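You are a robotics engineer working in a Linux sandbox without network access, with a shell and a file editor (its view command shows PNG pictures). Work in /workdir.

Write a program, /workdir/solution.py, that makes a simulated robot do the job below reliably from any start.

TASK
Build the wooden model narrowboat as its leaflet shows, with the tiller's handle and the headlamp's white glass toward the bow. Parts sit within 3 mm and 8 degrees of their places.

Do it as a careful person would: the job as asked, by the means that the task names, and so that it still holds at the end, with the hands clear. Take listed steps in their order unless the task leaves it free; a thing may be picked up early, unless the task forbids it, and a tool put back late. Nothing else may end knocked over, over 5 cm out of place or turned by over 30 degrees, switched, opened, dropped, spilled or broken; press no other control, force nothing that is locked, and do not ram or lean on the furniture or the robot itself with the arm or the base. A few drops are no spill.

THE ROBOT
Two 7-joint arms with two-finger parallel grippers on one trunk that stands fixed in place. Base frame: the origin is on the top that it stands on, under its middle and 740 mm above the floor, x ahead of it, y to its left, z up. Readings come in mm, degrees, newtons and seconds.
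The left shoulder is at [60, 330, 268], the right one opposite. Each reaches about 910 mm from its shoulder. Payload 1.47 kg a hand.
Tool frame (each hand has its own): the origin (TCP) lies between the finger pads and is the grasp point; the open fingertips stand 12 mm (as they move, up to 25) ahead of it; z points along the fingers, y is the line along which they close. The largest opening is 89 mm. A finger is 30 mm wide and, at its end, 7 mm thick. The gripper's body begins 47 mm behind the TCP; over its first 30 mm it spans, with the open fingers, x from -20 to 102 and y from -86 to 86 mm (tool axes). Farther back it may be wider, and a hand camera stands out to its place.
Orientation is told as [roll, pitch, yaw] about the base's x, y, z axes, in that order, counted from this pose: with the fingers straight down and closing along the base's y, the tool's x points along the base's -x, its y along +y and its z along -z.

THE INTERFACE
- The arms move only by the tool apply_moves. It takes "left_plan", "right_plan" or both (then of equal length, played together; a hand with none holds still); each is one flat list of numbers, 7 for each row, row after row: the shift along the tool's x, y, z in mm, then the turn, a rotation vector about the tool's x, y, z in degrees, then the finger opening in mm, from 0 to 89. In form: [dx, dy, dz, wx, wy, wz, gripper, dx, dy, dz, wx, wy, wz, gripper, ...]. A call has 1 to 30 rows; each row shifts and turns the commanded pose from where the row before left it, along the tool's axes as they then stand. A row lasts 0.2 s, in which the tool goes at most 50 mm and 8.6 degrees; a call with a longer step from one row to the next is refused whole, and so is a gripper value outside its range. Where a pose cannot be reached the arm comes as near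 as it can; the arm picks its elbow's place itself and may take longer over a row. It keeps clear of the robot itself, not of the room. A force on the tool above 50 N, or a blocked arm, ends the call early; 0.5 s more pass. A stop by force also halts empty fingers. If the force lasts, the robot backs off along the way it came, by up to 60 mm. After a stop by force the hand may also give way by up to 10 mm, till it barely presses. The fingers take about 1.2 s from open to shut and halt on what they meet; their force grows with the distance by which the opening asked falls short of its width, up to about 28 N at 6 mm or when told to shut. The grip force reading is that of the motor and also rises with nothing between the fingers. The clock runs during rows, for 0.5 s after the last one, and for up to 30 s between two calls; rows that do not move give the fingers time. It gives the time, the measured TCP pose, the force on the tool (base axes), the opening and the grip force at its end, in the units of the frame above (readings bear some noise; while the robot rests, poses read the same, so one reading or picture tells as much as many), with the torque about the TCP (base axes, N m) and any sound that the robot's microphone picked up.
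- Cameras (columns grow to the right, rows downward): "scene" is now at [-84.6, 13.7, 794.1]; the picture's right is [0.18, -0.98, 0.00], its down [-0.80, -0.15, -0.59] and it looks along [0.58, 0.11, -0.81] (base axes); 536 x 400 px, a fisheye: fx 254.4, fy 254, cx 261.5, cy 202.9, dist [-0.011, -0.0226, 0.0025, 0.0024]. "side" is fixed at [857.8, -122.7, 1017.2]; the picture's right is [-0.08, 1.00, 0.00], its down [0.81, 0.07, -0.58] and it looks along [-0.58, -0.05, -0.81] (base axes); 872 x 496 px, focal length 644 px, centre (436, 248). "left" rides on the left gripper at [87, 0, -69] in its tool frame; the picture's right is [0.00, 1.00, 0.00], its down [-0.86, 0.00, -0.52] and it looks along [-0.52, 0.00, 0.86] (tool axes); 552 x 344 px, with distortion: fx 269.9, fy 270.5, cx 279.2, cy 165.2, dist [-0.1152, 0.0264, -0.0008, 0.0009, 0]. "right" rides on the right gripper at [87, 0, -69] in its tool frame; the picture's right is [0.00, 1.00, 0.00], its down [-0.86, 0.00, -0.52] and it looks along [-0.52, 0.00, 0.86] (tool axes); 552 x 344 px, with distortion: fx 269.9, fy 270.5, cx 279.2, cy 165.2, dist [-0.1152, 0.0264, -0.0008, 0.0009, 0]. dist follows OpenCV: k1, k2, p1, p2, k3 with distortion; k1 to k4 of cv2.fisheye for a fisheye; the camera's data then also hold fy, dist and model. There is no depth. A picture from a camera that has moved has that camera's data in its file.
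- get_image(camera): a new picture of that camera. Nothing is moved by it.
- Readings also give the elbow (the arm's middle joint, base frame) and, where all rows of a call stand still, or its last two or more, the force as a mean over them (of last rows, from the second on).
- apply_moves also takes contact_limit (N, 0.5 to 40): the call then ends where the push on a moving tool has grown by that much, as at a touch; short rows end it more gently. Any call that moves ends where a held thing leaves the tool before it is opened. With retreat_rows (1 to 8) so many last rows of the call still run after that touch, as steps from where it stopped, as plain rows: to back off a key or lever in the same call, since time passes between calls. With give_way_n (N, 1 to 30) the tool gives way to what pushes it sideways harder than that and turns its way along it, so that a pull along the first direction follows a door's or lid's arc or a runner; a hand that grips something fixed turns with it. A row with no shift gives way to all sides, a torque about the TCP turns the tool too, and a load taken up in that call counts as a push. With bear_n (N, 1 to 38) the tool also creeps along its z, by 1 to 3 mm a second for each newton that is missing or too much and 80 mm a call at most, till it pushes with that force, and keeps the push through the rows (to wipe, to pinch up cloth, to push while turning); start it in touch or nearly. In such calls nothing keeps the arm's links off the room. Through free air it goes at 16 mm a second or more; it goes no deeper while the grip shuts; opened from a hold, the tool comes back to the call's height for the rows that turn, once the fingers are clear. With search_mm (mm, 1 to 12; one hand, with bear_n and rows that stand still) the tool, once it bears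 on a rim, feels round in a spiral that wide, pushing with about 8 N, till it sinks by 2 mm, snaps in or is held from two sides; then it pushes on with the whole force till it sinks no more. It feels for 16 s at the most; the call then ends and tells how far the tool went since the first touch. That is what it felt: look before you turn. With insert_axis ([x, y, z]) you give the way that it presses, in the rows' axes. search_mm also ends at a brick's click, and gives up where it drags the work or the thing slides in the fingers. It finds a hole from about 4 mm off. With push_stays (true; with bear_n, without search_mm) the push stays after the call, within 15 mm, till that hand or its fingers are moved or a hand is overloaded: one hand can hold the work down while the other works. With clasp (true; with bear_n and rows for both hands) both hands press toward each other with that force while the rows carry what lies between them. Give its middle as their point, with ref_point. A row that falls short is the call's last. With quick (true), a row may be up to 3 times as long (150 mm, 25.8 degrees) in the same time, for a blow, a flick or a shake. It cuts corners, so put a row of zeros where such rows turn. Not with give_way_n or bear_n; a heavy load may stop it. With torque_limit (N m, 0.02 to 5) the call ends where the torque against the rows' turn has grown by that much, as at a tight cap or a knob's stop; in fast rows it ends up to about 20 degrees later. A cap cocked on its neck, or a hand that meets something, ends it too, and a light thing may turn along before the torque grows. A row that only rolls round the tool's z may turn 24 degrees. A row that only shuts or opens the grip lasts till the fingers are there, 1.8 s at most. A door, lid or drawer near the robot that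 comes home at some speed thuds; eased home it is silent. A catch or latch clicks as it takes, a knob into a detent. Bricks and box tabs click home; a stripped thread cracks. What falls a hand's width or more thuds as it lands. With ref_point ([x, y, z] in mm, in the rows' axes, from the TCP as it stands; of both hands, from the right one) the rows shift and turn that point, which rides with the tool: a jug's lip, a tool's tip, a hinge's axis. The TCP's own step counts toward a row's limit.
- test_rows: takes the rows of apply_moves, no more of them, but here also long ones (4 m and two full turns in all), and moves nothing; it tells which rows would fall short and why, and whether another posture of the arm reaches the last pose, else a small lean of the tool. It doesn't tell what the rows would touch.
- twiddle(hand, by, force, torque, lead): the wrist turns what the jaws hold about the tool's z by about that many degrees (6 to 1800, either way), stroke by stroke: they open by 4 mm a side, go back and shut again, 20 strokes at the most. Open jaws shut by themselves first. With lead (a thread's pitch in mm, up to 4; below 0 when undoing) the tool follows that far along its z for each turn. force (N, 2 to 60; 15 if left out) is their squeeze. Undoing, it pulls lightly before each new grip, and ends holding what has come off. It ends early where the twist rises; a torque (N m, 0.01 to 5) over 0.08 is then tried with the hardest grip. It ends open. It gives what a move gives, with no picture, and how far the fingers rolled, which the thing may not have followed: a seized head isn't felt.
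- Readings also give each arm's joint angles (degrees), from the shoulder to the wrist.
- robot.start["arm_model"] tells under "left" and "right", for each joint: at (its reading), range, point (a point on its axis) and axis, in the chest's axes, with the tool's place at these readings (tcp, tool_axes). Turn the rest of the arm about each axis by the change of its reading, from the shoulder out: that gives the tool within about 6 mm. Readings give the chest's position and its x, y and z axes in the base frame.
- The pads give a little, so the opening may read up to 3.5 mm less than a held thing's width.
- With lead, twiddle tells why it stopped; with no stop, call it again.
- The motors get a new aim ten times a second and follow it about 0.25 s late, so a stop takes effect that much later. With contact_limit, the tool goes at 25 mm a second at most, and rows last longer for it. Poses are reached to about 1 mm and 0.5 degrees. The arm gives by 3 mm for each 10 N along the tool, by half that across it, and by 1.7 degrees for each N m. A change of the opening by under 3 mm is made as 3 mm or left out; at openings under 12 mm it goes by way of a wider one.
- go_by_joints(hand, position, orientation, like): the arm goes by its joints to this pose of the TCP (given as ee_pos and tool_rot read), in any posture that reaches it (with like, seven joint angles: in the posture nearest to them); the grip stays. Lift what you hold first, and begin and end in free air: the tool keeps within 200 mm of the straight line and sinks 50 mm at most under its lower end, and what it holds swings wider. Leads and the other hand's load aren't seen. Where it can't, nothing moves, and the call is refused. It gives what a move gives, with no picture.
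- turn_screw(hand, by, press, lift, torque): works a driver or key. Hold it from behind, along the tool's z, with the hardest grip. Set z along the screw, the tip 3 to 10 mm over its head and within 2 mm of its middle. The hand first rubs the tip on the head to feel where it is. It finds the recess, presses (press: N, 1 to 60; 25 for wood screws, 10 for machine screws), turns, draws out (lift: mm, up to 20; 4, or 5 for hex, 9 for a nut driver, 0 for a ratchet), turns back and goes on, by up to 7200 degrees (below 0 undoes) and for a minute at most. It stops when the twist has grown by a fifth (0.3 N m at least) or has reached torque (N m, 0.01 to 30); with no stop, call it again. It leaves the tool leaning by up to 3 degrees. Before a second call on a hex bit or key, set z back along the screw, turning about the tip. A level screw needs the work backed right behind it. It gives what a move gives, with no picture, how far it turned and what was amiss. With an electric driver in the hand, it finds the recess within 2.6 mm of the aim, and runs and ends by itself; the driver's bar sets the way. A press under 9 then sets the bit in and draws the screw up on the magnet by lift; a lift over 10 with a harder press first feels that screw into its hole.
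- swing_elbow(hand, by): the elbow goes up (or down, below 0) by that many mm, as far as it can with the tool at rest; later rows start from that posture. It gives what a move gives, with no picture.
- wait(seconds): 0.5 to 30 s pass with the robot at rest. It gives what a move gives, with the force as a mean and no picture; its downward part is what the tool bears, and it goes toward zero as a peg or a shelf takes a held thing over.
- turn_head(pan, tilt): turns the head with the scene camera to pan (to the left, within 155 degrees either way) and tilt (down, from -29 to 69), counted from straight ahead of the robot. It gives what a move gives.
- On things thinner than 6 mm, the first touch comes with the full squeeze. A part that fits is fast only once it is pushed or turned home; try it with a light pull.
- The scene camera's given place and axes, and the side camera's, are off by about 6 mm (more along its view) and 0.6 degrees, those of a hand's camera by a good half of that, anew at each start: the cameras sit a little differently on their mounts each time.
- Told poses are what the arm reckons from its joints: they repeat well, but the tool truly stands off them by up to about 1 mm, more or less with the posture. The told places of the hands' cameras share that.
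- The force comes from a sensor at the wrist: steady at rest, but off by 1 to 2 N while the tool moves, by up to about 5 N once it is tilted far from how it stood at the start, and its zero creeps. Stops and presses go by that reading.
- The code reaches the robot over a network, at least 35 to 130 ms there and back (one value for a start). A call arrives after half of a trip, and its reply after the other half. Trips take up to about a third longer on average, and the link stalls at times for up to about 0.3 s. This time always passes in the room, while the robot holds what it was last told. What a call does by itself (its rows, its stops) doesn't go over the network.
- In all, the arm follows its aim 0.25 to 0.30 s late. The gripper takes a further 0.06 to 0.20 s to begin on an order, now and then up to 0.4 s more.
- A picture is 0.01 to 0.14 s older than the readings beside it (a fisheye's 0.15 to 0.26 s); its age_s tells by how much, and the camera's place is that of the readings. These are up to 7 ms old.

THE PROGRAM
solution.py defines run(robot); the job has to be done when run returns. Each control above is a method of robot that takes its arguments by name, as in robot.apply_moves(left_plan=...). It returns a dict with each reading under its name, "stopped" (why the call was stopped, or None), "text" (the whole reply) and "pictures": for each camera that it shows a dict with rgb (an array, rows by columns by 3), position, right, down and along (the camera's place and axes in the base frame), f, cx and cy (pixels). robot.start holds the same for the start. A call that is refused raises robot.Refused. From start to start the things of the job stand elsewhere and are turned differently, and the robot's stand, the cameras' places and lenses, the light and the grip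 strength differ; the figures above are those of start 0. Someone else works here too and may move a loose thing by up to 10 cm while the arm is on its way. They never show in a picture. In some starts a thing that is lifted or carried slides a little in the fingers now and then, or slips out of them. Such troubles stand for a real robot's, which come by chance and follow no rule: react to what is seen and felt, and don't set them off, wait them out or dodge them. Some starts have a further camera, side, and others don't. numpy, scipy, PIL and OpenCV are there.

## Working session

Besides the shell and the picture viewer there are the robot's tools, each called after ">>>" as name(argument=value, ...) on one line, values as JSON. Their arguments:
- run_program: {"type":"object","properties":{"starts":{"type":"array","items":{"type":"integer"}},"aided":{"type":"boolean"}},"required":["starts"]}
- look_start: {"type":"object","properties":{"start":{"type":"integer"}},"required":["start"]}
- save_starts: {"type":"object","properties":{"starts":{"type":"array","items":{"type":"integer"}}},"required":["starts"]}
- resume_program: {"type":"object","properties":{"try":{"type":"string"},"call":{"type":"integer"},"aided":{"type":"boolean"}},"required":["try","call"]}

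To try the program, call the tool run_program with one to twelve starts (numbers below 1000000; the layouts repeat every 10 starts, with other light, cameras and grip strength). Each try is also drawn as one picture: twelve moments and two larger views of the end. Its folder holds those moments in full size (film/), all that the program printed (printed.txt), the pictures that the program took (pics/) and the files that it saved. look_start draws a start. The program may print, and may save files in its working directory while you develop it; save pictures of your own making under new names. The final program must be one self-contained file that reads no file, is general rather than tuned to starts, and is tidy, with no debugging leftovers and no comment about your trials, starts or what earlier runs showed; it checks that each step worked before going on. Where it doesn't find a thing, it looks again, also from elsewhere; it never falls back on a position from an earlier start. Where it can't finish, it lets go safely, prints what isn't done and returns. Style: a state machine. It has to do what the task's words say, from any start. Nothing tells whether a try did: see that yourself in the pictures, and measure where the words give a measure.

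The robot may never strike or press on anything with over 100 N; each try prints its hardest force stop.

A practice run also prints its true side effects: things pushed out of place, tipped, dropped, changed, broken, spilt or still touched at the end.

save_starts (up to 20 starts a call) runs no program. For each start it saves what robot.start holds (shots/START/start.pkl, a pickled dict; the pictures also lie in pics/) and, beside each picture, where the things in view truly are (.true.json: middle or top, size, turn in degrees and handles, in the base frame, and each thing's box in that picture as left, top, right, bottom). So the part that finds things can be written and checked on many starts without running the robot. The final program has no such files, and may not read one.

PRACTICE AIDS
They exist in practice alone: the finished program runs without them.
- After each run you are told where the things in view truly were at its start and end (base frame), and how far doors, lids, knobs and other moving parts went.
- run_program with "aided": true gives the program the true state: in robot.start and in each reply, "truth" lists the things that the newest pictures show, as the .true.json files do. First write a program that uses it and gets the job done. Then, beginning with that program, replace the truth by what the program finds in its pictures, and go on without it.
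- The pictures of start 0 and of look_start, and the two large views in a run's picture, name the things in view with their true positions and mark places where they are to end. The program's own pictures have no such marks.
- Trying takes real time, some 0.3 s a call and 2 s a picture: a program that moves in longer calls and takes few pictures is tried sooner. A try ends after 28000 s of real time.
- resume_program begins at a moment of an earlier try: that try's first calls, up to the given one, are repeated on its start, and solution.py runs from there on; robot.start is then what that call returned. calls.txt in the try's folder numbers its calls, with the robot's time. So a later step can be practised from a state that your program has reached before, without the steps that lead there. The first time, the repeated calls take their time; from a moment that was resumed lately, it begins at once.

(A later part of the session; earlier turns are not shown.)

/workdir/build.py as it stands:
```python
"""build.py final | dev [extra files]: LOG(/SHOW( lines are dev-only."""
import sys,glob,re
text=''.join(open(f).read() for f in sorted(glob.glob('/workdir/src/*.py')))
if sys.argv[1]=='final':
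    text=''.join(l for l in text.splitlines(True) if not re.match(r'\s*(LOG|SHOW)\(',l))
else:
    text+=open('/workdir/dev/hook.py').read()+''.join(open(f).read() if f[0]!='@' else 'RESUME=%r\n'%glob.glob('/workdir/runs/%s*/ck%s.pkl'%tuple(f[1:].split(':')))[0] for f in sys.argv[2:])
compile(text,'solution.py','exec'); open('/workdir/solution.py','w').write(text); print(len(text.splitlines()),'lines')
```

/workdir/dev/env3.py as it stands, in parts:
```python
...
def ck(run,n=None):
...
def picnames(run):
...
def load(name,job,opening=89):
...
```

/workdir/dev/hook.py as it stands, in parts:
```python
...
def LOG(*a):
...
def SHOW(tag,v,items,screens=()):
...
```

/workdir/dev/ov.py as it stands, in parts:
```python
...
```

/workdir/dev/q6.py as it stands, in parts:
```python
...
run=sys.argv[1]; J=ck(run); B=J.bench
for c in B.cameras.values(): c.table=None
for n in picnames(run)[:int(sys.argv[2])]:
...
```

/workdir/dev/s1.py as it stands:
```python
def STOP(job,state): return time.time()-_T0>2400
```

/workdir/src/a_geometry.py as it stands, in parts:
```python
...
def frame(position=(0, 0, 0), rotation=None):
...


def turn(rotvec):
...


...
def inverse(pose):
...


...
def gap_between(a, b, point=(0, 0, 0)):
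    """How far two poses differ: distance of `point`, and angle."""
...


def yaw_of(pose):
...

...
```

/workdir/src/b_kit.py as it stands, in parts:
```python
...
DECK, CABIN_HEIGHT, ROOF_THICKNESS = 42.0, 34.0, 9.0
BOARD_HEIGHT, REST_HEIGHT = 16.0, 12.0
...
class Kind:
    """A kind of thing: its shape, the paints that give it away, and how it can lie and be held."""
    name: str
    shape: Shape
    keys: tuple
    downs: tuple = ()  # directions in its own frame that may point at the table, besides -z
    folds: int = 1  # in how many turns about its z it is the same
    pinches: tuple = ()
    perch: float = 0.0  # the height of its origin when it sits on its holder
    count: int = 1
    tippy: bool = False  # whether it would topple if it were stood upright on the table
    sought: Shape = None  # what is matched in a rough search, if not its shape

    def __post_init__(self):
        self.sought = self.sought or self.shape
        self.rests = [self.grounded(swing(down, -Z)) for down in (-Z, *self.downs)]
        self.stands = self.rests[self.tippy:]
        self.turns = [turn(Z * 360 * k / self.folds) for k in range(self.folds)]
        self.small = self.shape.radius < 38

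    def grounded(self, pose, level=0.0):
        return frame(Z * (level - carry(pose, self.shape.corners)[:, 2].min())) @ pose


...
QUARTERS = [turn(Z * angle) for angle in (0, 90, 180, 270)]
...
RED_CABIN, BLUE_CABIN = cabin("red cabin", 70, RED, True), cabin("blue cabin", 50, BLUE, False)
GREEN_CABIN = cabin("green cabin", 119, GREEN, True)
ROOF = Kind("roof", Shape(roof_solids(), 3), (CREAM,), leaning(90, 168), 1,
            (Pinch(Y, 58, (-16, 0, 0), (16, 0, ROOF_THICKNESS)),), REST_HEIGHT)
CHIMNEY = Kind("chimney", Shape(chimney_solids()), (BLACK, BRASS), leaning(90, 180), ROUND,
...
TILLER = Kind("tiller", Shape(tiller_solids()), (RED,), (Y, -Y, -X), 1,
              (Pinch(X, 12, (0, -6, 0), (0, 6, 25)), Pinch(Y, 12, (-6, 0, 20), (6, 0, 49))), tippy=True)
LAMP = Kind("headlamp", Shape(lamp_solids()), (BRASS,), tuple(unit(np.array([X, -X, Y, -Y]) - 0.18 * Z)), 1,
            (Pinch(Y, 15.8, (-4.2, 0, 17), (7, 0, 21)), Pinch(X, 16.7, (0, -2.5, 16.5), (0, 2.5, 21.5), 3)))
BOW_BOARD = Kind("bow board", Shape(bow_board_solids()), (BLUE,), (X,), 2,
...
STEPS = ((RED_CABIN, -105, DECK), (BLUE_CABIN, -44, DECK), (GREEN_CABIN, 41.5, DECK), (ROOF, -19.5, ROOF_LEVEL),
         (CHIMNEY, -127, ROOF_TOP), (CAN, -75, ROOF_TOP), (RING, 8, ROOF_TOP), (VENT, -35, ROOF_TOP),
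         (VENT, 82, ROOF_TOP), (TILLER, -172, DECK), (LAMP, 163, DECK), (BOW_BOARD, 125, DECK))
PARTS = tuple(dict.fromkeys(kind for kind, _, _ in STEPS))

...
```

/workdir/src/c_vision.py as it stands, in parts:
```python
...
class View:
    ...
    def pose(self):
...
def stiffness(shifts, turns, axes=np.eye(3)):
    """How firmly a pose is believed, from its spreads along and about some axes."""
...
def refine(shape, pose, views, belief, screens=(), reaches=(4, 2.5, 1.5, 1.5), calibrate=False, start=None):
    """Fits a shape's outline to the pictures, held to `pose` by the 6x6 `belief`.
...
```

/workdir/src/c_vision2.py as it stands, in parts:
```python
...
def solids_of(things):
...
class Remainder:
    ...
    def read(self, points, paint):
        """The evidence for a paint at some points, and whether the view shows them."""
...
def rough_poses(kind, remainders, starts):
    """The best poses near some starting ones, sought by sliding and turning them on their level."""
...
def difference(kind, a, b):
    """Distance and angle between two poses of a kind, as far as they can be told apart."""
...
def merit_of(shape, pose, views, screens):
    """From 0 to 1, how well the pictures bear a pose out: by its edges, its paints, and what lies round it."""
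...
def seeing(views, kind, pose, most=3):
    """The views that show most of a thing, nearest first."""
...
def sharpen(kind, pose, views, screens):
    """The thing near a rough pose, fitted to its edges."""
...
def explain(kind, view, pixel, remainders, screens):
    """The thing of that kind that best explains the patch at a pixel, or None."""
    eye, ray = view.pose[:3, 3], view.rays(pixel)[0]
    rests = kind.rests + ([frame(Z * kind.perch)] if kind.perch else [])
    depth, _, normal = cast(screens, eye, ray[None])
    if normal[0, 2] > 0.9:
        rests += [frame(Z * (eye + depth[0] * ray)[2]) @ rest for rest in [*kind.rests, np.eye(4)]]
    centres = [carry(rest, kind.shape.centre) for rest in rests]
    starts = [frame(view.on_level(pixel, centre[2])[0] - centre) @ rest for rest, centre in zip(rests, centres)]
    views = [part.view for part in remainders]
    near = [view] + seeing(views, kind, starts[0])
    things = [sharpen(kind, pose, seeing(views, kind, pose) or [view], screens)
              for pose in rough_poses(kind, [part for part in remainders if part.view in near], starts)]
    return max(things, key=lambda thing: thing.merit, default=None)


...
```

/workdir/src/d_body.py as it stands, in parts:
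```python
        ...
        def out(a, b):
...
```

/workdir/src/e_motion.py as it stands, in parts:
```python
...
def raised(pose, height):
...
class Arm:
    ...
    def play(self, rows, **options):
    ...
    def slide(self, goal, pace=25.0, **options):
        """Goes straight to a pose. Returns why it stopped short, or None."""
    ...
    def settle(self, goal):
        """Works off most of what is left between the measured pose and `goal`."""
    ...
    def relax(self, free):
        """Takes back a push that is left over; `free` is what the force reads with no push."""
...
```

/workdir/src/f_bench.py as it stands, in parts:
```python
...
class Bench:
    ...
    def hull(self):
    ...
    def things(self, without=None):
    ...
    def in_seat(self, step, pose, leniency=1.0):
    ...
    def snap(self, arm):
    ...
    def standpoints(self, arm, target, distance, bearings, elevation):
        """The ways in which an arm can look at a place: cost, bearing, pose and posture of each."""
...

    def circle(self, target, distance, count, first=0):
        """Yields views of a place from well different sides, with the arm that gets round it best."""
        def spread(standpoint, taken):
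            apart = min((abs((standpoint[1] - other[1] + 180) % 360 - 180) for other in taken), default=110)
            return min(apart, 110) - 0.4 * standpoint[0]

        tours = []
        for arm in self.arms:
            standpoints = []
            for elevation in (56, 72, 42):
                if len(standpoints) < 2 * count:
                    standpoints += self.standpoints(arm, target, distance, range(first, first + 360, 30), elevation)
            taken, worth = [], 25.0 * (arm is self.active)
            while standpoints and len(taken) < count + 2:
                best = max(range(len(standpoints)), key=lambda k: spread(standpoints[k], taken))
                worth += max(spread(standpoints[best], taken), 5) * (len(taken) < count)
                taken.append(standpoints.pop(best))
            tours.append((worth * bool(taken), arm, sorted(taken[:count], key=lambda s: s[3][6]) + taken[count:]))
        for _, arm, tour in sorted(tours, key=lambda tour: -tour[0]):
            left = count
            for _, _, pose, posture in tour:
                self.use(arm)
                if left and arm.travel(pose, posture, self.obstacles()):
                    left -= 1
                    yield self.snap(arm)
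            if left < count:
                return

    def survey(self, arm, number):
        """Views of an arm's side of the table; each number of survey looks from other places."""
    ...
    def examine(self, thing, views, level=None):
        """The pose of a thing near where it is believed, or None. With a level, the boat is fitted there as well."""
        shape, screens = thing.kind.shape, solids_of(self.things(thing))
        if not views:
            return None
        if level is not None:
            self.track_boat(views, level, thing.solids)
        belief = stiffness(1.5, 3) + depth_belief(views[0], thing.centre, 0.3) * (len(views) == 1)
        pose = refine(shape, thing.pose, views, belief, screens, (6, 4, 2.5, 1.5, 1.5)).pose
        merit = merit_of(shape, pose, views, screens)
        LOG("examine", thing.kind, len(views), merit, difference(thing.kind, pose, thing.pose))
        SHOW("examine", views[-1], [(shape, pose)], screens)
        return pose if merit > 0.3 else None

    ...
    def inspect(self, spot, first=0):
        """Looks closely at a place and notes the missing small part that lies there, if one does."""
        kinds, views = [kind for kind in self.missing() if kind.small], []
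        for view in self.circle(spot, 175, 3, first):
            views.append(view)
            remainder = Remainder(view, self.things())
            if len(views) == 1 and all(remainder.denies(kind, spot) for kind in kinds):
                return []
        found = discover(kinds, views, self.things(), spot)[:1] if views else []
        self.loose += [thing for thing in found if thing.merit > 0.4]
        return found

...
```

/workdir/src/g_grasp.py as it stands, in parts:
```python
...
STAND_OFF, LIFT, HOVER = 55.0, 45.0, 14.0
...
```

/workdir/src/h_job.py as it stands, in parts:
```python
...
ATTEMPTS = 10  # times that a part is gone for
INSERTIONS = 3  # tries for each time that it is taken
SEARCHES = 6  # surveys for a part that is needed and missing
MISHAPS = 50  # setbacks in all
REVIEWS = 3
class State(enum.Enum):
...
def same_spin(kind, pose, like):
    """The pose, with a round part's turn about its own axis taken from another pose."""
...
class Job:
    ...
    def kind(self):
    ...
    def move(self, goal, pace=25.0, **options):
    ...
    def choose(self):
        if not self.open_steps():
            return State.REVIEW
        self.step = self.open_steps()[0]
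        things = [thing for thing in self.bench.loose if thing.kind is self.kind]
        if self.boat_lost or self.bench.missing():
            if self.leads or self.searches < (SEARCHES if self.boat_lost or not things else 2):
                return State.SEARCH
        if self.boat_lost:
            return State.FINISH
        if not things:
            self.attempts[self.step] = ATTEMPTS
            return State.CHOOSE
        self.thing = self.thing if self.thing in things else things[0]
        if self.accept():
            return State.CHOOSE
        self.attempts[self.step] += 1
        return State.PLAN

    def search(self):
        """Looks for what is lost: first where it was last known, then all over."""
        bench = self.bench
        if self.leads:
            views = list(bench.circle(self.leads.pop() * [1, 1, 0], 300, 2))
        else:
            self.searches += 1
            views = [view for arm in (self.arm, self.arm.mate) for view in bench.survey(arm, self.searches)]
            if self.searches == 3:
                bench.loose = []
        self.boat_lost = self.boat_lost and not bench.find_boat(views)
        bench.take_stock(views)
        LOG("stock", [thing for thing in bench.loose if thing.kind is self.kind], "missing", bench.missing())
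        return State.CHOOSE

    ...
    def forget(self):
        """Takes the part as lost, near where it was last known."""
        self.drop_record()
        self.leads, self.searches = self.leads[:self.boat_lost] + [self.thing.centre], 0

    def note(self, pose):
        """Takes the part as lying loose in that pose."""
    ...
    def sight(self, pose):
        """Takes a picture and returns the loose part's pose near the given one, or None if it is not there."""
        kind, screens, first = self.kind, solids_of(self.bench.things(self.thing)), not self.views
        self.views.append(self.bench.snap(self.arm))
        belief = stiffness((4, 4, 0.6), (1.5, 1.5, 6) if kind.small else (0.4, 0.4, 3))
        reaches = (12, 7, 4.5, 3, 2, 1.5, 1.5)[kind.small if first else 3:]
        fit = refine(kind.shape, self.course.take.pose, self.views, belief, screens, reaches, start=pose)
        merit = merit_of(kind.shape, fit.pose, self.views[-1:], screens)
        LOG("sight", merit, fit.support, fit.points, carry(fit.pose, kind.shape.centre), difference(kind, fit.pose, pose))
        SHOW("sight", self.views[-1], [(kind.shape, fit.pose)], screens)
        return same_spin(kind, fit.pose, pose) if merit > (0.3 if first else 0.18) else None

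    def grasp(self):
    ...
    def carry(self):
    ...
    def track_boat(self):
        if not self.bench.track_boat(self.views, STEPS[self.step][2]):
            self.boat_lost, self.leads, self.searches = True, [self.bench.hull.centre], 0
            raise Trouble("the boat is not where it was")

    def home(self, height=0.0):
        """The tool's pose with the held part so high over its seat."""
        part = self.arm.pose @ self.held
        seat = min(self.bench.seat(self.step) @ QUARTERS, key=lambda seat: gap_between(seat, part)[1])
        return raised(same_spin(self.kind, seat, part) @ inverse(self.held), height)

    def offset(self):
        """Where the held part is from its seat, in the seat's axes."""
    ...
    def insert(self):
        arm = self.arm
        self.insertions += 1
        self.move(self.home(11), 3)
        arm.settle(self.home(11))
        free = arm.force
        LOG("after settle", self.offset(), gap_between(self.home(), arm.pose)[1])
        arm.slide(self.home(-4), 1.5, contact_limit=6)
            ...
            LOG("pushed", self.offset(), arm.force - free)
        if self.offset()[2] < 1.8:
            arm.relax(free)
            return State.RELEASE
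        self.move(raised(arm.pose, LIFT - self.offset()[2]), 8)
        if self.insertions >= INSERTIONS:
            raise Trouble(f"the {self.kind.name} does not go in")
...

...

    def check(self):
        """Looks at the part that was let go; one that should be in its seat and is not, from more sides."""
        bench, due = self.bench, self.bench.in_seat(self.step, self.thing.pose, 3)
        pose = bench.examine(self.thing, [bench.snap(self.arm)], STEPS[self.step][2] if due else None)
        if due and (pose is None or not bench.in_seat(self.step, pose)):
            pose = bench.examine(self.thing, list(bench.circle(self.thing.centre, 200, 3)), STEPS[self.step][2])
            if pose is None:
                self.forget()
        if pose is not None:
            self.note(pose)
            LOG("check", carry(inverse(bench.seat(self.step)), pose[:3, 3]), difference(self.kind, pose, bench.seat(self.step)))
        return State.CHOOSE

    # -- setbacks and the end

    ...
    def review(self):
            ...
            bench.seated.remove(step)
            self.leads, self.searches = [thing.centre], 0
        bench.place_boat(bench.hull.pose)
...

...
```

View /workdir/v/a.png

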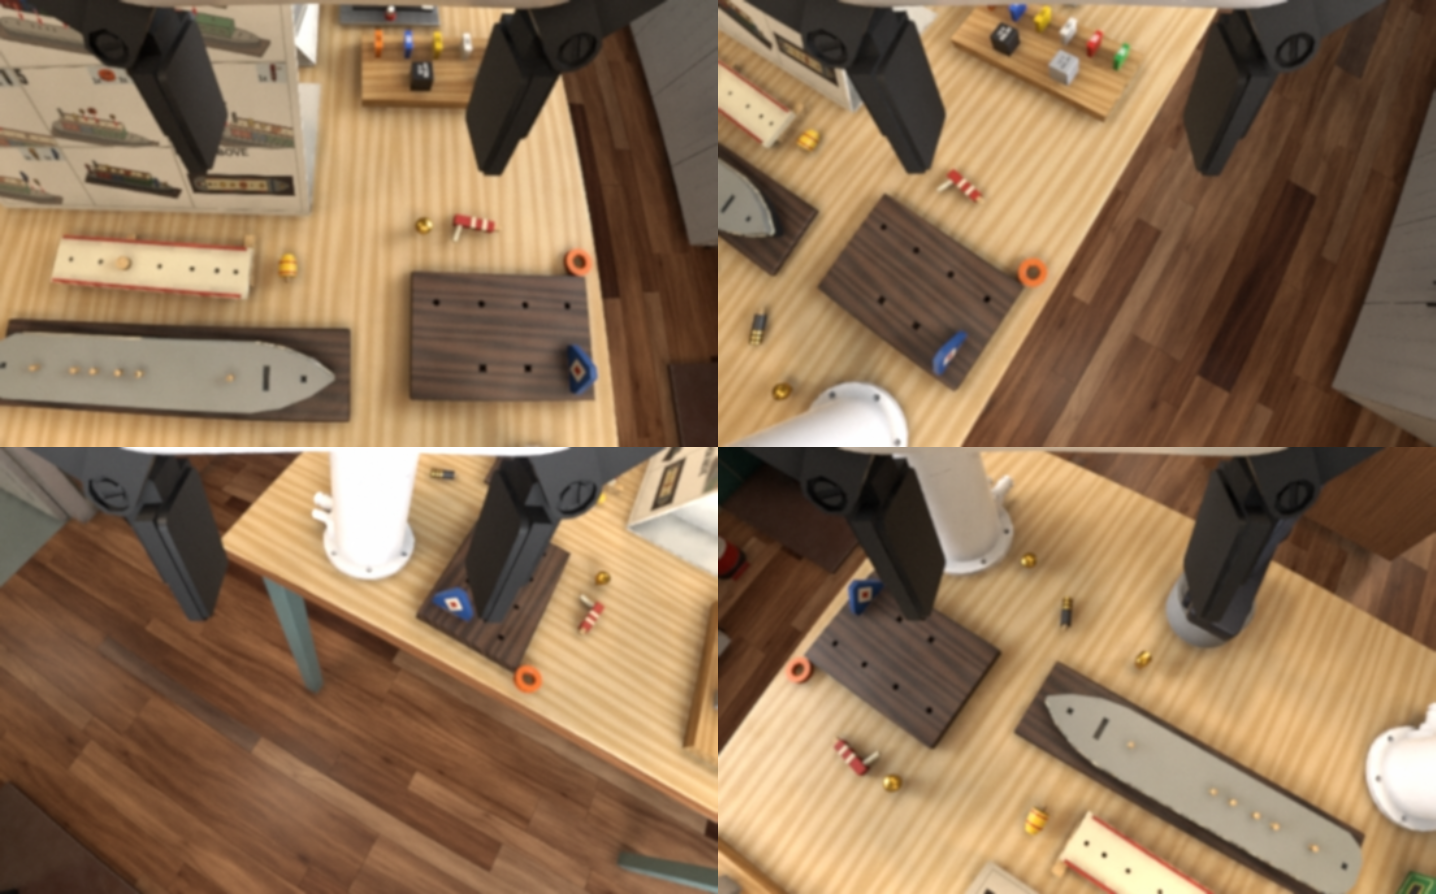

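```bash
cd /workdir && cat > dev/q8.py <<'E'
exec(open('/workdir/dev/env3.py').read())
for run,spot in (('019_start41',(55,-231,12)),('019_start42',(174,-398,12)),('019_start41',(102,-44,12)),('019_start41',(378,-277,12))):
    J=ck(run); B=J.bench; print(run,spot)
    for arm in B.arms:
        for d in (175,215,260):
            print(' ',arm.hand,d,{e:[(s[1],int(s[0])) for s in B.standpoints(arm,spot,d,range(0,360,30),e)] for e in (42,56,72,85)})
E
python dev/q8.py; sed -n '/c849 stock/,/c888 stock/p' runs/019_start41/log.txt | cut -c1-200 | head; grep -c "no route" runs/019_start4*/log.txt
```

```text
019_start41 (55, -231, 12)
  left 175 {42: [], 56: [], 72: [], 85: []}
  left 215 {42: [(240, 4), (210, 5), (300, 49), (270, 73), (330, 74)], 56: [(300, 78), (270, 118)], 72: [], 85: []}
  left 260 {42: [(240, 4), (210, 5), (180, 33)], 56: [(240, 3), (300, 15), (330, 61), (210, 65), (270, 84)], 72: [], 85: []}
  right 175 {42: [], 56: [], 72: [], 85: []}
  right 215 {42: [(270, 80), (300, 86), (240, 86)], 56: [], 72: [], 85: []}
  right 260 {42: [(270, 45), (240, 50), (330, 66), (210, 66), (300, 71), (0, 124), (180, 170)], 56: [], 72: [], 85: []}
019_start42 (174, -398, 12)
  left 175 {42: [], 56: [], 72: [], 85: []}
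  left 215 {42: [(210, 24)], 56: [], 72: [], 85: []}
  left 260 {42: [(210, 24), (240, 27)], 56: [], 72: [], 85: []}
  right 175 {42: [], 56: [], 72: [], 85: []}
  right 215 {42: [(150, 45), (180, 51), (120, 52), (210, 69), (90, 71)], 56: [], 72: [], 85: [(330, 50), (270, 57), (30, 70), (300, 76), (0, 88)]}
  right 260 {42: [(150, 12), (180, 17), (120, 18), (210, 37), (90, 39), (60, 74), (240, 75)], 56: [(150, 96), (180, 106), (120, 108), (90, 139)], 72: [], 85: [(270, 58), (30, 63), (300, 65), (330, 87), (0, 93)]}
019_start41 (102, -44, 12)
  left 175 {42: [], 56: [(150, 6), (180, 7), (120, 10), (90, 60)], 72: [(330, 18), (0, 37), (300, 49), (120, 70)], 85: []}
  left 215 {42: [(120, 7), (90, 7), (150, 8), (180, 8), (210, 9), (60, 9)], 56: [(210, 3), (180, 5), (150, 6), (120, 7), (90, 8)], 72: [(150, 11), (120, 12), (330, 23), (180, 44), (90, 67), (0, 74), (300, 81)], 85: [(330, 20), (0, 22), (300, 58), (30, 68), (270, 98)]}
  left 260 {42: [(150, 8), (120, 8), (180, 8), (210, 9), (60, 9), (240, 13), (270, 80)], 56: [(210, 4), (240, 5), (180, 5), (150, 6), (120, 7), (90, 8), (60, 10), (270, 56), (0, 58)], 72: [(240, 6), (210, 6), (180, 8), (150, 10), (120, 11), (90, 14), (60, 17), (30, 18), (330, 39), (300, 40), (0, 63)], 85: [(330, 20), (0, 22), (30, 24), (60, 25), (240, 43), (300, 54), (270, 66), (120, 70), (90, 80)]}
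  right 175 {42: [], 56: [(150, 39), (180, 40), (120, 43), (90, 137)], 72: [(0, 52), (330, 55), (120, 87), (300, 88)], 85: []}
  right 215 {42: [(210, 25), (180, 28), (150, 48), (120, 91), (60, 158), (90, 265)], 56: [(210, 28), (180, 29), (150, 35), (120, 43), (90, 101)], 72: [(120, 33), (150, 34), (330, 50), (180, 72), (0, 88), (300, 110), (90, 123)], 85: [(0, 34), (330, 46), (30, 75), (300, 167), (270, 193)]}
  right 260 {42: [(240, 22), (210, 24), (180, 27), (150, 35), (270, 45), (120, 88)], 56: [(240, 25), (210, 26), (180, 28), (150, 30), (120, 39), (270, 44), (60, 45), (90, 60), (0, 74)], 72: [(30, 32), (120, 32), (150, 33), (180, 34), (210, 43), (300, 50), (330, 54), (240, 58), (90, 60), (60, 61), (270, 69), (0, 77)], 85: [(30, 31), (0, 33), (330, 36), (60, 75), (120, 77), (300, 106), (210, 118), (270, 193), (240, 243)]}
019_start41 (378, -277, 12)
  left 175 {42: [], 56: [(240, 8), (210, 9), (270, 9), (180, 10), (150, 12), (120, 13), (90, 15), (60, 17), (30, 18), (0, 20), (330, 21), (300, 69)], 72: [(120, 10), (150, 11), (180, 11), (210, 12), (90, 16), (60, 20), (30, 23)], 85: []}
  left 215 {42: [(270, 6), (240, 8), (210, 12), (330, 17), (0, 18), (30, 19), (300, 55)], 56: [(240, 7), (270, 8), (210, 9), (180, 11), (150, 13), (90, 17), (60, 17), (30, 18), (0, 19), (330, 20), (120, 21), (300, 64)], 72: [(120, 10), (150, 11), (180, 11), (210, 12), (90, 15), (60, 19), (30, 23)], 85: [(180, 13), (150, 14), (210, 16), (120, 20), (90, 22), (60, 23), (30, 72)]}
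  left 260 {42: [(270, 6), (330, 17), (0, 18), (30, 25), (300, 52)], 56: [(240, 7), (270, 8), (210, 10), (30, 19), (0, 19), (330, 19), (180, 40), (300, 64)], 72: [(120, 10), (150, 11), (180, 12), (210, 12), (90, 15), (60, 19), (30, 23)], 85: [(120, 10), (180, 13), (150, 13), (90, 20), (60, 23), (30, 27), (210, 28)]}
  right 175 {42: [], 56: [(180, 21), (210, 22), (150, 23), (240, 24), (120, 25), (270, 25), (90, 26), (300, 27), (330, 28), (60, 28), (30, 42), (0, 84)], 72: [(330, 28), (300, 29), (60, 29), (270, 31), (90, 31), (120, 34), (240, 46), (150, 58), (30, 69), (210, 74), (180, 83), (0, 87)], 85: []}
  right 215 {42: [(180, 18), (210, 19), (150, 20), (240, 22), (120, 23), (270, 25), (90, 26), (300, 29), (60, 48), (330, 65), (30, 84), (0, 114)], 56: [(180, 20), (210, 21), (150, 22), (240, 23), (120, 24), (270, 25), (90, 26), (300, 26), (60, 27), (330, 28), (30, 36), (0, 81)], 72: [(330, 27), (300, 29), (60, 29), (270, 30), (90, 31), (120, 32), (240, 35), (150, 45), (210, 55), (180, 58), (30, 66), (0, 79)], 85: [(300, 29), (60, 29), (270, 32), (90, 32), (120, 36), (330, 37), (240, 56), (30, 75), (150, 79), (0, 86), (210, 118), (180, 121)]}
  right 260 {42: [(180, 17), (150, 19), (120, 21), (90, 25), (270, 25), (300, 28), (60, 44), (330, 66), (30, 90), (0, 138)], 56: [(180, 20), (210, 20), (150, 21), (240, 22), (120, 23), (270, 24), (90, 25), (300, 26), (60, 27), (330, 28), (30, 29), (0, 70)], 72: [(330, 27), (300, 28), (60, 28), (240, 29), (150, 29), (270, 29), (90, 30), (120, 30), (210, 32), (180, 34), (30, 61), (0, 90)], 85: [(300, 28), (60, 28), (330, 30), (270, 31), (90, 31), (120, 34), (240, 45), (150, 67), (30, 71), (0, 100), (210, 121), (180, 141)]}
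 1054 c849 stock () missing (vent tiller headlamp)
 1054 c849 == CHOOSE vent t=1485
 1054 c849 == SEARCH vent t=1485
 1116 c888 stock () missing (vent tiller headlamp)
runs/019_start41/log.txt:0
runs/019_start42/log.txt:0
```

```bash
cd /workdir && sed -n '/c432 plan water/,/c443/p' runs/019_start41/log.txt | cut -c1-200; N=$(sed -n '/c432 plan water/,/c443/p' runs/019_start41/log.txt | grep shown | awk '{print substr($4,2)}' | sed 's/^0*//'); M=$(sed -n '/c614 plan water/,/c626/p' runs/019_start41/log.txt | grep shown | awk '{print substr($4,2)}'| sed 's/^0*//'); python dev/ov.py 019_start41 $N $M
```

```text
  527 c432 plan water can@[279.00 -126.20 10.70]t91m0.71 left 124.71 detour 20.60 0.00 0.00
  527 c432 == APPROACH water can t=743
  535 c438 == GRASP water can t=760
  536 c440 sight 0.66 0.89 244 [278.78 -125.12 9.84] (1.14 1.41)
  536 c440   shown o044
  538 c442   stopped apply_moves stopped in row 7 (left hand): the force on the tool changed by as much as was asked; the commanded pose now lies on the row's line, as far along as the tool got
  538 c442 touched (4.28 0.21)
  538 c442 TROUBLE the fingers met something at the water can
  538 c442 == RECOVER water can t=765
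  540 c443 == CHOOSE water can t=767
```

View /workdir/v/a.png

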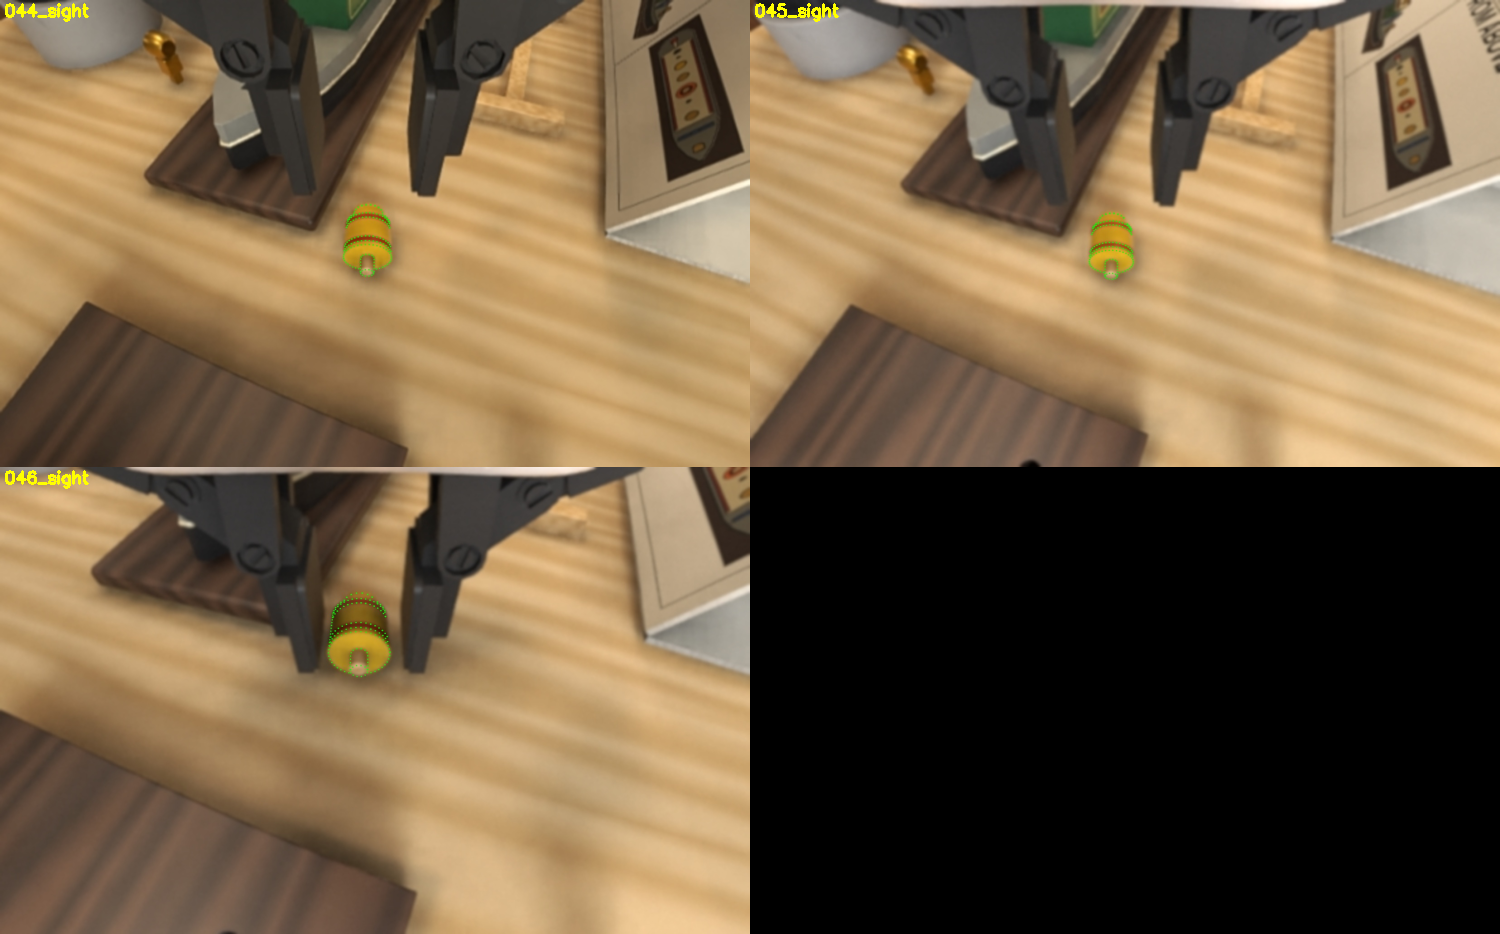

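```bash
cd /workdir && cat > dev/q9.py <<'E'
exec(open('/workdir/dev/env3.py').read())
for run in ('019_start42','019_start41','016_start31','013_start20'):
    try: J=ck(run)
    except Exception as e: print(run,e); continue
    B=J.bench
    for c in B.cameras.values(): c.table_tints=[]
    N=picnames(run); V=[load(n,J) for n in N[:18]]; far=[v for v in V if v.pose[2,3]>330][:8]
    for th in B.loose:
        if th.kind is ROOF:
            scr=solids_of(B.things(th))
            for s in (0,180):
                P=th.pose@turn(Z*s); t=sharpen(ROOF,P,seeing(far,ROOF,P),scr); out=[f'{t.merit:.2f}']
                for n in N[18:]:
                    p=json.load(open(n+'.json'))
                    if p['position'][2]<170 and p['position'][2]>120 and np.linalg.norm(np.array(p['position'][:2])-th.centre[:2])<110 and len(out)<4:
                        v=load(n,J,73); f=refine(ROOF.shape,P,[v],stiffness((4,4,.6),(.4,.4,3)),scr,(12,7,4.5,3,2,1.5,1.5)); out.append(f'{os.path.basename(n)}:{merit_of(ROOF.shape,f.pose,[v],scr):.2f}/{f.support:.2f}')
                print(run,s,int(yaw_of(P)),*out)
        if th.kind is LAMP:
            scr=solids_of(B.things(th)); W=[]
            for n in N[18:60]:
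                p=json.load(open(n+'.json'))
                if p['position'][2]<200 and np.linalg.norm(np.array(p['position'])-th.centre)<190: W.append(load(n,J))
            W=seeing(W,LAMP,th.pose)
            print(run,'lamp',int(yaw_of(th.pose)),len(W),[(s,round(sharpen(LAMP,th.pose@turn(Z*s),W,scr).merit,2),[round(sharpen(LAMP,th.pose@turn(Z*s),[w],scr).merit,2) for w in W]) for s in (0,90,180,270)])
E
python dev/q9.py 2>&1 | sed 's/np.float64//g'; for r in runs/01[3-9]*/log.txt; do awk '/== GRASP/{k=$5; if($5=="red"||$5=="blue"||$5=="green")k="cabin"; n=0} / sight /{n++; if(n==1) a[k]=a[k]" "$4; else b[k]=b[k]" "$4} END{for(k in a) print k,a[k]," |",b[k]}' $r; done | sort | awk '{k=$1; $1=""; s[k]=s[k]" ;"$0} END{for(k in s) print k,s[k]}' | cut -c1-330
```

```text
019_start42 0 94 0.71 288_left:0.73/0.66 869_right:0.81/0.74 932_right:0.15/0.19
019_start42 180 -85 0.86 288_left:0.91/0.78 869_right:0.97/0.93 932_right:0.15/0.18
019_start42 lamp 8 3 [(0, (0.78), [(0.77), (0.88), (0.86)]), (90, (0.58), [(0.48), (0.76), (0.6)]), (180, (0.51), [(0.53), (0.63), (0.6)]), (270, (0.53), [(0.57), (0.5), (0.71)])]
019_start41 0 86 0.82 113_right:0.90/0.76 423_left:0.96/0.89 533_right:0.00/0.17
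019_start41 180 -93 0.71 113_right:0.81/0.64 423_left:0.83/0.70 533_right:0.00/0.19
019_start41 lamp 163 3 [(0, (0.81), [(0.94), (0.96), (0.8)]), (90, (0.59), [(0.59), (0.78), (0.31)]), (180, (0.6), [(0.57), (0.64), (0.59)]), (270, (0.52), [(0.62), (0.72), (0.4)])]
016_start31 0 86 0.80 405_left:0.95/0.99 840_left:0.00/0.28
016_start31 180 -93 0.71 405_left:0.80/0.80 840_left:0.00/0.30
016_start31 lamp 164 3 [(0, (0.88), [(0.96), (0.93), (0.96)]), (90, (0.6), [(0.72), (0.54), (0.77)]), (180, (0.62), [(0.71), (0.64), (0.68)]), (270, (0.64), [(0.78), (0.67), (0.8)])]
Traceback (most recent call last):
  File "/workdir/dev/q9.py", line 10, in <module>
    scr=solids_of(B.things(th))
  File "/workdir/src/c_vision2.py", line 38, in solids_of
    return [solid for thing in things for solid in thing.solids]
                                                   ^^^^^^^^^^^^
AttributeError: 'NoneType' object has no attribute 'solids'
water  ; 0.66 0.68 0.66 | 0.63 0.24 ; 0.72 0.78 0.75 0.74 0.71 0.73 0.71 0.74 | 0.57 0.53 0.57 0.53 0.59 0.55 0.54 0.54 ; 0.77 0.78 | 0.63 0.43
chimney  ; 0.57 | 0.32 ; 0.78 0.75 | 0.70 0.62 ; 0.80 | 0.82
cabin  ; 0.96 0.99 0.97 0.37 0.91 0.46 0.90 0.39 0.97 | 0.89 0.97 0.72 0.09 0.74 0.12 0.73 0.08 0.73 ; 0.98 0.93 | 0.90 0.60 ; 0.98 0.98 0.00 0.97 0.96 | 0.96 0.86 0.93 0.88 ; 0.98 0.98 0.96 | 0.94 0.75 0.88 ; 0.99 0.95 | 0.96 0.88 ; 0.99 0.99 | 0.94 0.88
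bow  ; 0.61 | 0.55 ; 0.90 | 0.78 ; 0.90 | 0.90
life  ; 0.86 | 0.73 ; 0.90 | 0.87 ; 0.96 | 0.85
headlamp  ; 0.84 0.75 | 0.35 0.71 ; 0.96 | 0.56
roof  ; 0.81 0.03 | 0.78 ; 0.88 | 0.76 ; 0.95 | 0.88 ; 0.96 | 0.88
vent  ; 0.93 | 0.86 ; 0.95 0.93 0.95 | 0.89 0.87 0.82 ; 0.95 0.98 | 0.88 0.94
tiller  ; 0.66 0.65 0.66 | 0.50 0.58 0.54 ; 0.80 0.88 0.64 | 0.68 0.48 0.50 ; 0.90 0.63 | 0.72 0.43
```

```bash
cd /workdir && cat > dev/sub.py <<'E'
def sub(path, a, b):
    path=path if path[0]=='/' else __import__('glob').glob(f'/workdir/src/{path}*')[0]
    t=open(path).read(); assert t.count(a)==1,(path,t.count(a),a); open(path,'w').write(t.replace(a,b))
def between(path, a, b, new):
    path=path if path[0]=='/' else __import__('glob').glob(f'/workdir/src/{path}*')[0]
    t=open(path).read(); i=t.index(a); j=t.index(b,i); open(path,'w').write(t[:i]+new+t[j:])
E
python - <<'E'
exec(open('/workdir/dev/sub.py').read())
sub('b_kit',"    sought: Shape = None  #","    lookalikes: tuple = ()  # turns about its z after which it looks much the same, but is not\n    sought: Shape = None  #")
sub('b_kit',"(16, 0, ROOF_THICKNESS)),), REST_HEIGHT)","(16, 0, ROOF_THICKNESS)),), REST_HEIGHT, lookalikes=QUARTERS[2:3])")
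sub('b_kit',"(0, 2.5, 21.5), 3)))","(0, 2.5, 21.5), 3)),\n            lookalikes=QUARTERS[1:])")
sub('c_vision2','''    things = [sharpen(kind, pose, seeing(views, kind, pose) or [view], screens)
              for pose in rough_poses(kind, [part for part in remainders if part.view in near], starts)]
    return max(things, key=lambda thing: thing.merit, default=None)
''','''
    def best(poses):
        return max((sharpen(kind, pose, seeing(views, kind, pose) or [view], screens) for pose in poses),
                   key=lambda thing: thing.merit, default=None)

    thing = best(rough_poses(kind, [part for part in remainders if part.view in near], starts))
    other = thing and best(thing.pose @ spin for spin in kind.lookalikes)
    return other if other and other.merit > thing.merit else thing
''')
between('f_bench','    def circle(','        for _, arm, tour in sorted','''    def circle(self, target, distance, count, first=0):
        """Yields views of a place from well different sides, with the arm that gets round it best."""
        def spread(standpoint, taken):
            apart = min((abs((standpoint[1] - other[1] + 180) % 360 - 180) for other in taken), default=110)
            return min(apart, 110) - 0.4 * standpoint[0]

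        tours = []
        for arm in self.arms:
            standpoints = []
            for farther, elevation in (0, 56), (0, 72), (40, 45), (40, 60), (85, 42), (40, 85), (85, 60), (85, 85):
                if len({bearing for cost, bearing, _, _ in standpoints if cost < 90}) < 2 * count:
                    found = self.standpoints(arm, target, distance + farther, range(first, first + 360, 30), elevation)
                    standpoints += [(cost + farther / 2, *rest) for cost, *rest in found]
            taken, worth = [], 25.0 * (arm is self.active)
            while standpoints and len(taken) < count + 2:
                best = max(range(len(standpoints)), key=lambda k: spread(standpoints[k], taken))
                worth += max(spread(standpoints[best], taken), 5) * (len(taken) < count)
                taken.append(standpoints.pop(best))
            tours.append((worth * bool(taken), arm, sorted(taken[:count], key=lambda s: s[3][6]) + taken[count:]))
''')
sub('f_bench','''        self.loose += [thing for thing in found if thing.merit > 0.4]
''','''        LOG("inspect", spot, len(views), found)
        self.loose += [thing for thing in found if thing.merit > 0.4]
''')
sub('f_bench',"        return pose if merit > 0.3 else None","        return pose if merit > 0.4 else None")
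sub('h_job','''        reaches = (12, 7, 4.5, 3, 2, 1.5, 1.5)[kind.small if first else 3:]
        fit = refine(kind.shape, self.course.take.pose, self.views, belief, screens, reaches, start=pose)
        merit = merit_of(kind.shape, fit.pose, self.views[-1:], screens)
        LOG("sight", merit, fit.support, fit.points, carry(fit.pose, kind.shape.centre), difference(kind, fit.pose, pose))
        SHOW("sight", self.views[-1], [(kind.shape, fit.pose)], screens)
        return same_spin(kind, fit.pose, pose) if merit > (0.3 if first else 0.18) else None
''','''        reaches, fits = (12, 7, 4.5, 3, 2, 1.5, 1.5)[kind.small if first else 3:], []
        for spin, handicap in [(np.eye(4), 0)] + [(spin, 0.08) for spin in kind.lookalikes if first]:
            fit = refine(kind.shape, self.course.take.pose @ spin, self.views, belief, screens, reaches,
                         start=pose @ spin)
            fits.append((merit_of(kind.shape, fit.pose, self.views[-1:], screens) - handicap, fit.pose))
        merit, fitted = max(fits, key=lambda pair: pair[0])
        LOG("sight", *[pair[0] for pair in fits], carry(fitted, kind.shape.centre), difference(kind, fitted, pose))
        SHOW("sight", self.views[-1], [(kind.shape, fitted)], screens)
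        return same_spin(kind, fitted, pose) if merit > (0.45 if first else 0.15) else None
''')
sub('h_job','''            if self.leads or self.searches < (SEARCHES if self.boat_lost or not things else 2):
                return State.SEARCH
''','''            needed = self.boat_lost or not things
            if self.leads or (self.searches < SEARCHES if needed else self.surveys < EARLY_SURVEYS):
                return State.SEARCH
''')
sub('h_job','''            self.attempts[self.step] = ATTEMPTS
            return State.CHOOSE
''','''            self.attempts[self.step], self.searches = ATTEMPTS, 0
            return State.CHOOSE
        self.searches = 0
''')
sub('h_job','''            self.searches += 1
            views = [view for arm in (self.arm, self.arm.mate) for view in bench.survey(arm, self.searches)]
''','''            views = [view for arm in (self.arm, self.arm.mate) for view in bench.survey(arm, self.surveys // 2)]
            self.searches, self.surveys = self.searches + 1, self.surveys + 2
''')
sub('h_job',"self.leads, self.searches = self.leads[:self.boat_lost] + [self.thing.centre], 0","self.leads = self.leads[:self.boat_lost] + [self.thing.centre]")
sub('h_job',"self.boat_lost, self.leads, self.searches = True, [self.bench.hull.centre], 0","self.boat_lost, self.leads = True, [self.bench.hull.centre]")
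sub('h_job',"self.leads, self.searches = [thing.centre], 0","self.leads = [thing.centre]")
sub('h_job',"SEARCHES = 6  # surveys for a part that is needed and missing\n","SEARCHES = 5  # of the whole table, for a part that is needed and missing\nEARLY_SURVEYS = 4  # by one arm or the other, before work begins with a later part still missing\n")
sub('h_job','''    def home(self, height=0.0):
        """The tool's pose with the held part so high over its seat."""
        part = self.arm.pose @ self.held
        seat = min(self.bench.seat(self.step) @ QUARTERS, key=lambda seat: gap_between(seat, part)[1])
''','''    def home(self, height=0.0):
        """The tool's pose with the held part so high over its seat; till it is low, it shuns its neighbour."""
        part, shun = self.arm.pose @ self.held, 3.0 if height >= HOVER else 0.2
        seat = self.bench.seat(self.step) @ frame(X * shun * AWAY_FROM_NEIGHBOUR.get(self.kind, 0))
        seat = min(seat @ QUARTERS, key=lambda seat: gap_between(seat, part)[1])
''')
sub('b_kit',"PARTS = tuple(","AWAY_FROM_NEIGHBOUR = {BLUE_CABIN: 1, GREEN_CABIN: 1, TILLER: -1}  # along the hull, where the gap is a narrow one\nPARTS = tuple(")
between('h_job','        self.move(self.home(11), 3)','        if self.offset()[2] < 1.8:','''        self.move(self.home(11), 2)
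        arm.settle(self.home(11))
        free = arm.force
        LOG("after settle", self.offset(), gap_between(self.home(), arm.pose)[1])
        arm.slide(self.home(-4), 1.5, contact_limit=9)
        LOG("descended", self.offset(), arm.force - free)
        for searched in (False, True):
            if 0.5 < self.offset()[2] < 7.3:
                arm.slide(raised(arm.aim, -self.offset()[2] - 6), 1.5, contact_limit=14)
                LOG("pushed", self.offset(), arm.force - free)
            if self.offset()[2] > 3 and not searched:
                down = (arm.pose[:3, :3].T @ -Z).tolist()
                arm.play([[0, 0, 0, 0, 0, 0, arm.grip]] * 3, bear_n=10, search_mm=3.5, insert_axis=down)
                LOG("searched", self.offset(), arm.force - free)
                arm.relax(free)
            else:
                break
''')
sub('h_job',"        self.move(raised(arm.pose, LIFT - self.offset()[2]), 8)\n","        self.move(raised(arm.pose, HOVER - self.offset()[2]), 4)\n        self.move(self.home(LIFT), 8)\n")
sub('h_job',"        if self.offset()[2] < 1.8:","        if self.offset()[2] < 2.2:")
between('h_job','    def check(self):','    # -- setbacks','''    def check(self):
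        """Looks at the part that was let go; at one that should be in its seat and seems not to be, from all round."""
        bench, due = self.bench, self.bench.in_seat(self.step, self.thing.pose, 3)
        pose = bench.examine(self.thing, [bench.snap(self.arm)], STEPS[self.step][2] if due else None)
        if due and (pose is None or not bench.in_seat(self.step, pose)):
            pose = bench.examine(self.thing, list(bench.circle(self.thing.centre, 200, 3)), STEPS[self.step][2])
        if pose is None:
            self.forget()
        else:
            self.note(pose)
            LOG("check", carry(inverse(bench.seat(self.step)), pose[:3, 3]), difference(self.kind, pose, bench.seat(self.step)))
        return State.CHOOSE

''')
E
python build.py dev dev/s1.py; grep -n "c.table=None" dev/*.py | cut -d: -f1 | xargs sed -i 's/c.table=None/c.table_tints=[]/'
```

```text
2433 lines
```

>>> run_program(starts=[51,52,43], aided=true)

```text
start 51: the program ran to its end; ended at 1254 s after 707 calls; force stops 0; side effects: none; picture: runs/020_start51/film.png
truly, at the start (base frame, mm): model hull middle [205.0, 80.0, 26.0], turned -90.0 degrees; red cabin middle [408.0, 454.0, 21.0], turned -66.0 degrees; blue cabin middle [282.0, 543.0, 17.0], turned -70.0 degrees; green cabin middle [229.0, 377.0, 21.0], turned -15.0 degrees; cabin roof middle [322.0, 109.0, 21.0], turned 87.0 degrees; model chimney middle [97.0, -151.0, 7.0], turned 116.0 degrees; model water can middle [322.0, -56.0, 10.0], turned -78.0 degrees; mushroom vent middle [372.0, -215.0, 12.0], turned -169.0 degrees; mushroom vent middle [58.0, -229.0, 12.0], turned -53.0 degrees; model life ring middle [330.0, -410.0, 5.0], turned 158.0 degrees; model tiller middle [367.0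, -281.0, 6.0], turned 168.0 degrees; bow board middle [207.0, -379.0, 32.0], turned -92.0 degrees; model headlamp middle [110.0, -41.0, 18.0], turned 164.0 degrees; model boat leaflet middle [489.0, 127.0, 133.0], turned -92.0 degrees; black relay middle [570.0, -220.0, 26.0], turned 0.0 degrees; roof rest middle [331.0, 66.0, 6.0], turned -90.0 degrees
truly, at the end (base frame, mm): model hull middle [205.0, 80.0, 26.0], turned -90.0 degrees; red cabin middle [205.0, 185.0, 63.0], turned -90.0 degrees; blue cabin middle [205.0, 124.0, 59.0], turned -90.0 degrees; green cabin middle [205.0, 38.0, 63.0], turned -90.0 degrees; cabin roof middle [204.0, 99.0, 85.0], turned -90.0 degrees; model chimney middle [204.0, 206.0, 98.0], turned 53.0 degrees; model water can middle [204.0, 154.0, 93.0], turned -52.0 degrees; mushroom vent middle [204.0, 114.0, 88.0], turned -118.0 degrees; mushroom vent middle [205.0, -3.0, 88.0], turned 140.0 degrees; model life ring middle [204.0, 71.0, 89.0], turned 167.0 degrees; model tiller middle [205.0, 241.0, 63.0], turned -90.0 degrees; bow board middle [205.0, -45.0, 58.0], turned 90.0 degrees; model headlamp middle [205.0, -83.0, 51.0], turned -89.0 degrees
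Setback in GRASP: a move of the left hand ended early: stopped in row 5 (left hand): the held thing left the tool; the commanded pose is now the measured one
Setback in PLAN: there is no way to take the roof
Setback in GRASP: a move of the right hand ended early: stopped in row 5 (right hand): the held thing left the tool; the commanded pose is now the measured one
The narrowboat is built.

start 52: the program ran to its end; ended at 1170 s after 684 calls; force stops 0; side effects: none; picture: runs/020_start52/film.png
truly, at the start (base frame, mm): model hull middle [264.0, -89.0, 26.0], turned -91.0 degrees; red cabin middle [445.0, 209.0, 21.0], turned -177.0 degrees; blue cabin middle [117.0, -11.0, 17.0], turned -24.0 degrees; green cabin middle [212.0, 222.0, 21.0], turned -92.0 degrees; cabin roof middle [376.0, -31.0, 21.0], turned -86.0 degrees; model chimney middle [104.0, -197.0, 7.0], turned -145.0 degrees; model water can middle [345.0, -296.0, 10.0], turned -167.0 degrees; mushroom vent middle [159.0, -467.0, 12.0], turned -51.0 degrees; mushroom vent middle [174.0, -398.0, 12.0], turned 112.0 degrees; model life ring middle [420.0, -318.0, 5.0], turned -89.0 degrees; model tiller middle [265.0, -587.0, 6.0], turned 173.0 degrees; bow board middle [255.0, -503.0, 32.0], turned -90.0 degrees; model headlamp middle [123.0, -568.0, 18.0], turned 8.0 degrees; model boat leaflet middle [543.0, -50.0, 133.0], turned -91.0 degrees; roof rest middle [376.0, -31.0, 6.0], turned -86.0 degrees
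truly, at the end (base frame, mm): model hull middle [264.0, -89.0, 26.0], turned -91.0 degrees; red cabin middle [266.0, 16.0, 63.0], turned -91.0 degrees; blue cabin middle [264.0, -45.0, 59.0], turned 89.0 degrees; green cabin middle [264.0, -131.0, 63.0], turned -91.0 degrees; cabin roof middle [265.0, -70.0, 85.0], turned -91.0 degrees; model chimney middle [266.0, 37.0, 98.0], turned 67.0 degrees; model water can middle [266.0, -15.0, 93.0], turned -140.0 degrees; mushroom vent middle [264.0, -172.0, 88.0], turned 41.0 degrees; mushroom vent middle [265.0, -55.0, 88.0], turned -115.0 degrees; model life ring middle [265.0, -98.0, 89.0], turned -39.0 degrees; model tiller middle [266.0, 72.0, 63.0], turned -91.0 degrees; bow board middle [263.0, -214.0, 58.0], turned 89.0 degrees; model headlamp middle [263.0, -252.0, 51.0], turned -90.0 degrees
Setback in PLAN: there is no way to take the roof
The narrowboat is built.

start 43: the program ran to its end; ended at 1321 s after 794 calls; force stops 0; side effects: none; picture: runs/020_start43/film.png
truly, at the start (base frame, mm): model hull middle [245.0, 16.0, 26.0], turned -90.0 degrees; red cabin middle [104.0, 174.0, 21.0], turned -101.0 degrees; blue cabin middle [394.0, 355.0, 17.0], turned 5.0 degrees; green cabin middle [518.0, 343.0, 21.0], turned -83.0 degrees; cabin roof middle [357.0, 16.0, 21.0], turned -85.0 degrees; model chimney middle [126.0, 91.0, 7.0], turned -35.0 degrees; model water can middle [459.0, -222.0, 10.0], turned -149.0 degrees; mushroom vent middle [421.0, -265.0, 12.0], turned -6.0 degrees; mushroom vent middle [388.0, -147.0, 12.0], turned 55.0 degrees; model life ring middle [182.0, -284.0, 5.0], turned -169.0 degrees; model tiller middle [348.0, -187.0, 6.0], turned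 -154.0 degrees; bow board middle [255.0, -403.0, 32.0], turned -90.0 degrees; model headlamp middle [83.0, -133.0, 18.0], turned 80.0 degrees; model boat leaflet middle [526.0, 38.0, 133.0], turned -92.0 degrees; roof rest middle [357.0, 16.0, 6.0], turned -85.0 degrees; peg board middle [290.0, -325.0, 8.0], turned -90.0 degrees
truly, at the end (base frame, mm): model hull middle [242.0, 16.0, 26.0], turned -90.0 degrees; red cabin middle [241.0, 122.0, 63.0], turned 90.0 degrees; blue cabin middle [242.0, 61.0, 59.0], turned -90.0 degrees; green cabin middle [242.0, -25.0, 63.0], turned 90.0 degrees; cabin roof middle [241.0, 37.0, 85.0], turned -90.0 degrees; model chimney middle [242.0, 144.0, 98.0], turned 56.0 degrees; model water can middle [242.0, 92.0, 93.0], turned -36.0 degrees; mushroom vent middle [242.0, 52.0, 88.0], turned 2.0 degrees; mushroom vent middle [241.0, -64.0, 88.0], turned 71.0 degrees; model life ring middle [242.0, 9.0, 89.0], turned 178.0 degrees; model tiller middle [241.0, 178.0, 63.0], turned -90.0 degrees; bow board middle [243.0, -109.0, 58.0], turned -90.0 degrees; model headlamp middle [243.0, -146.0, 51.0], turned -89.0 degrees
The narrowboat is built.
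```

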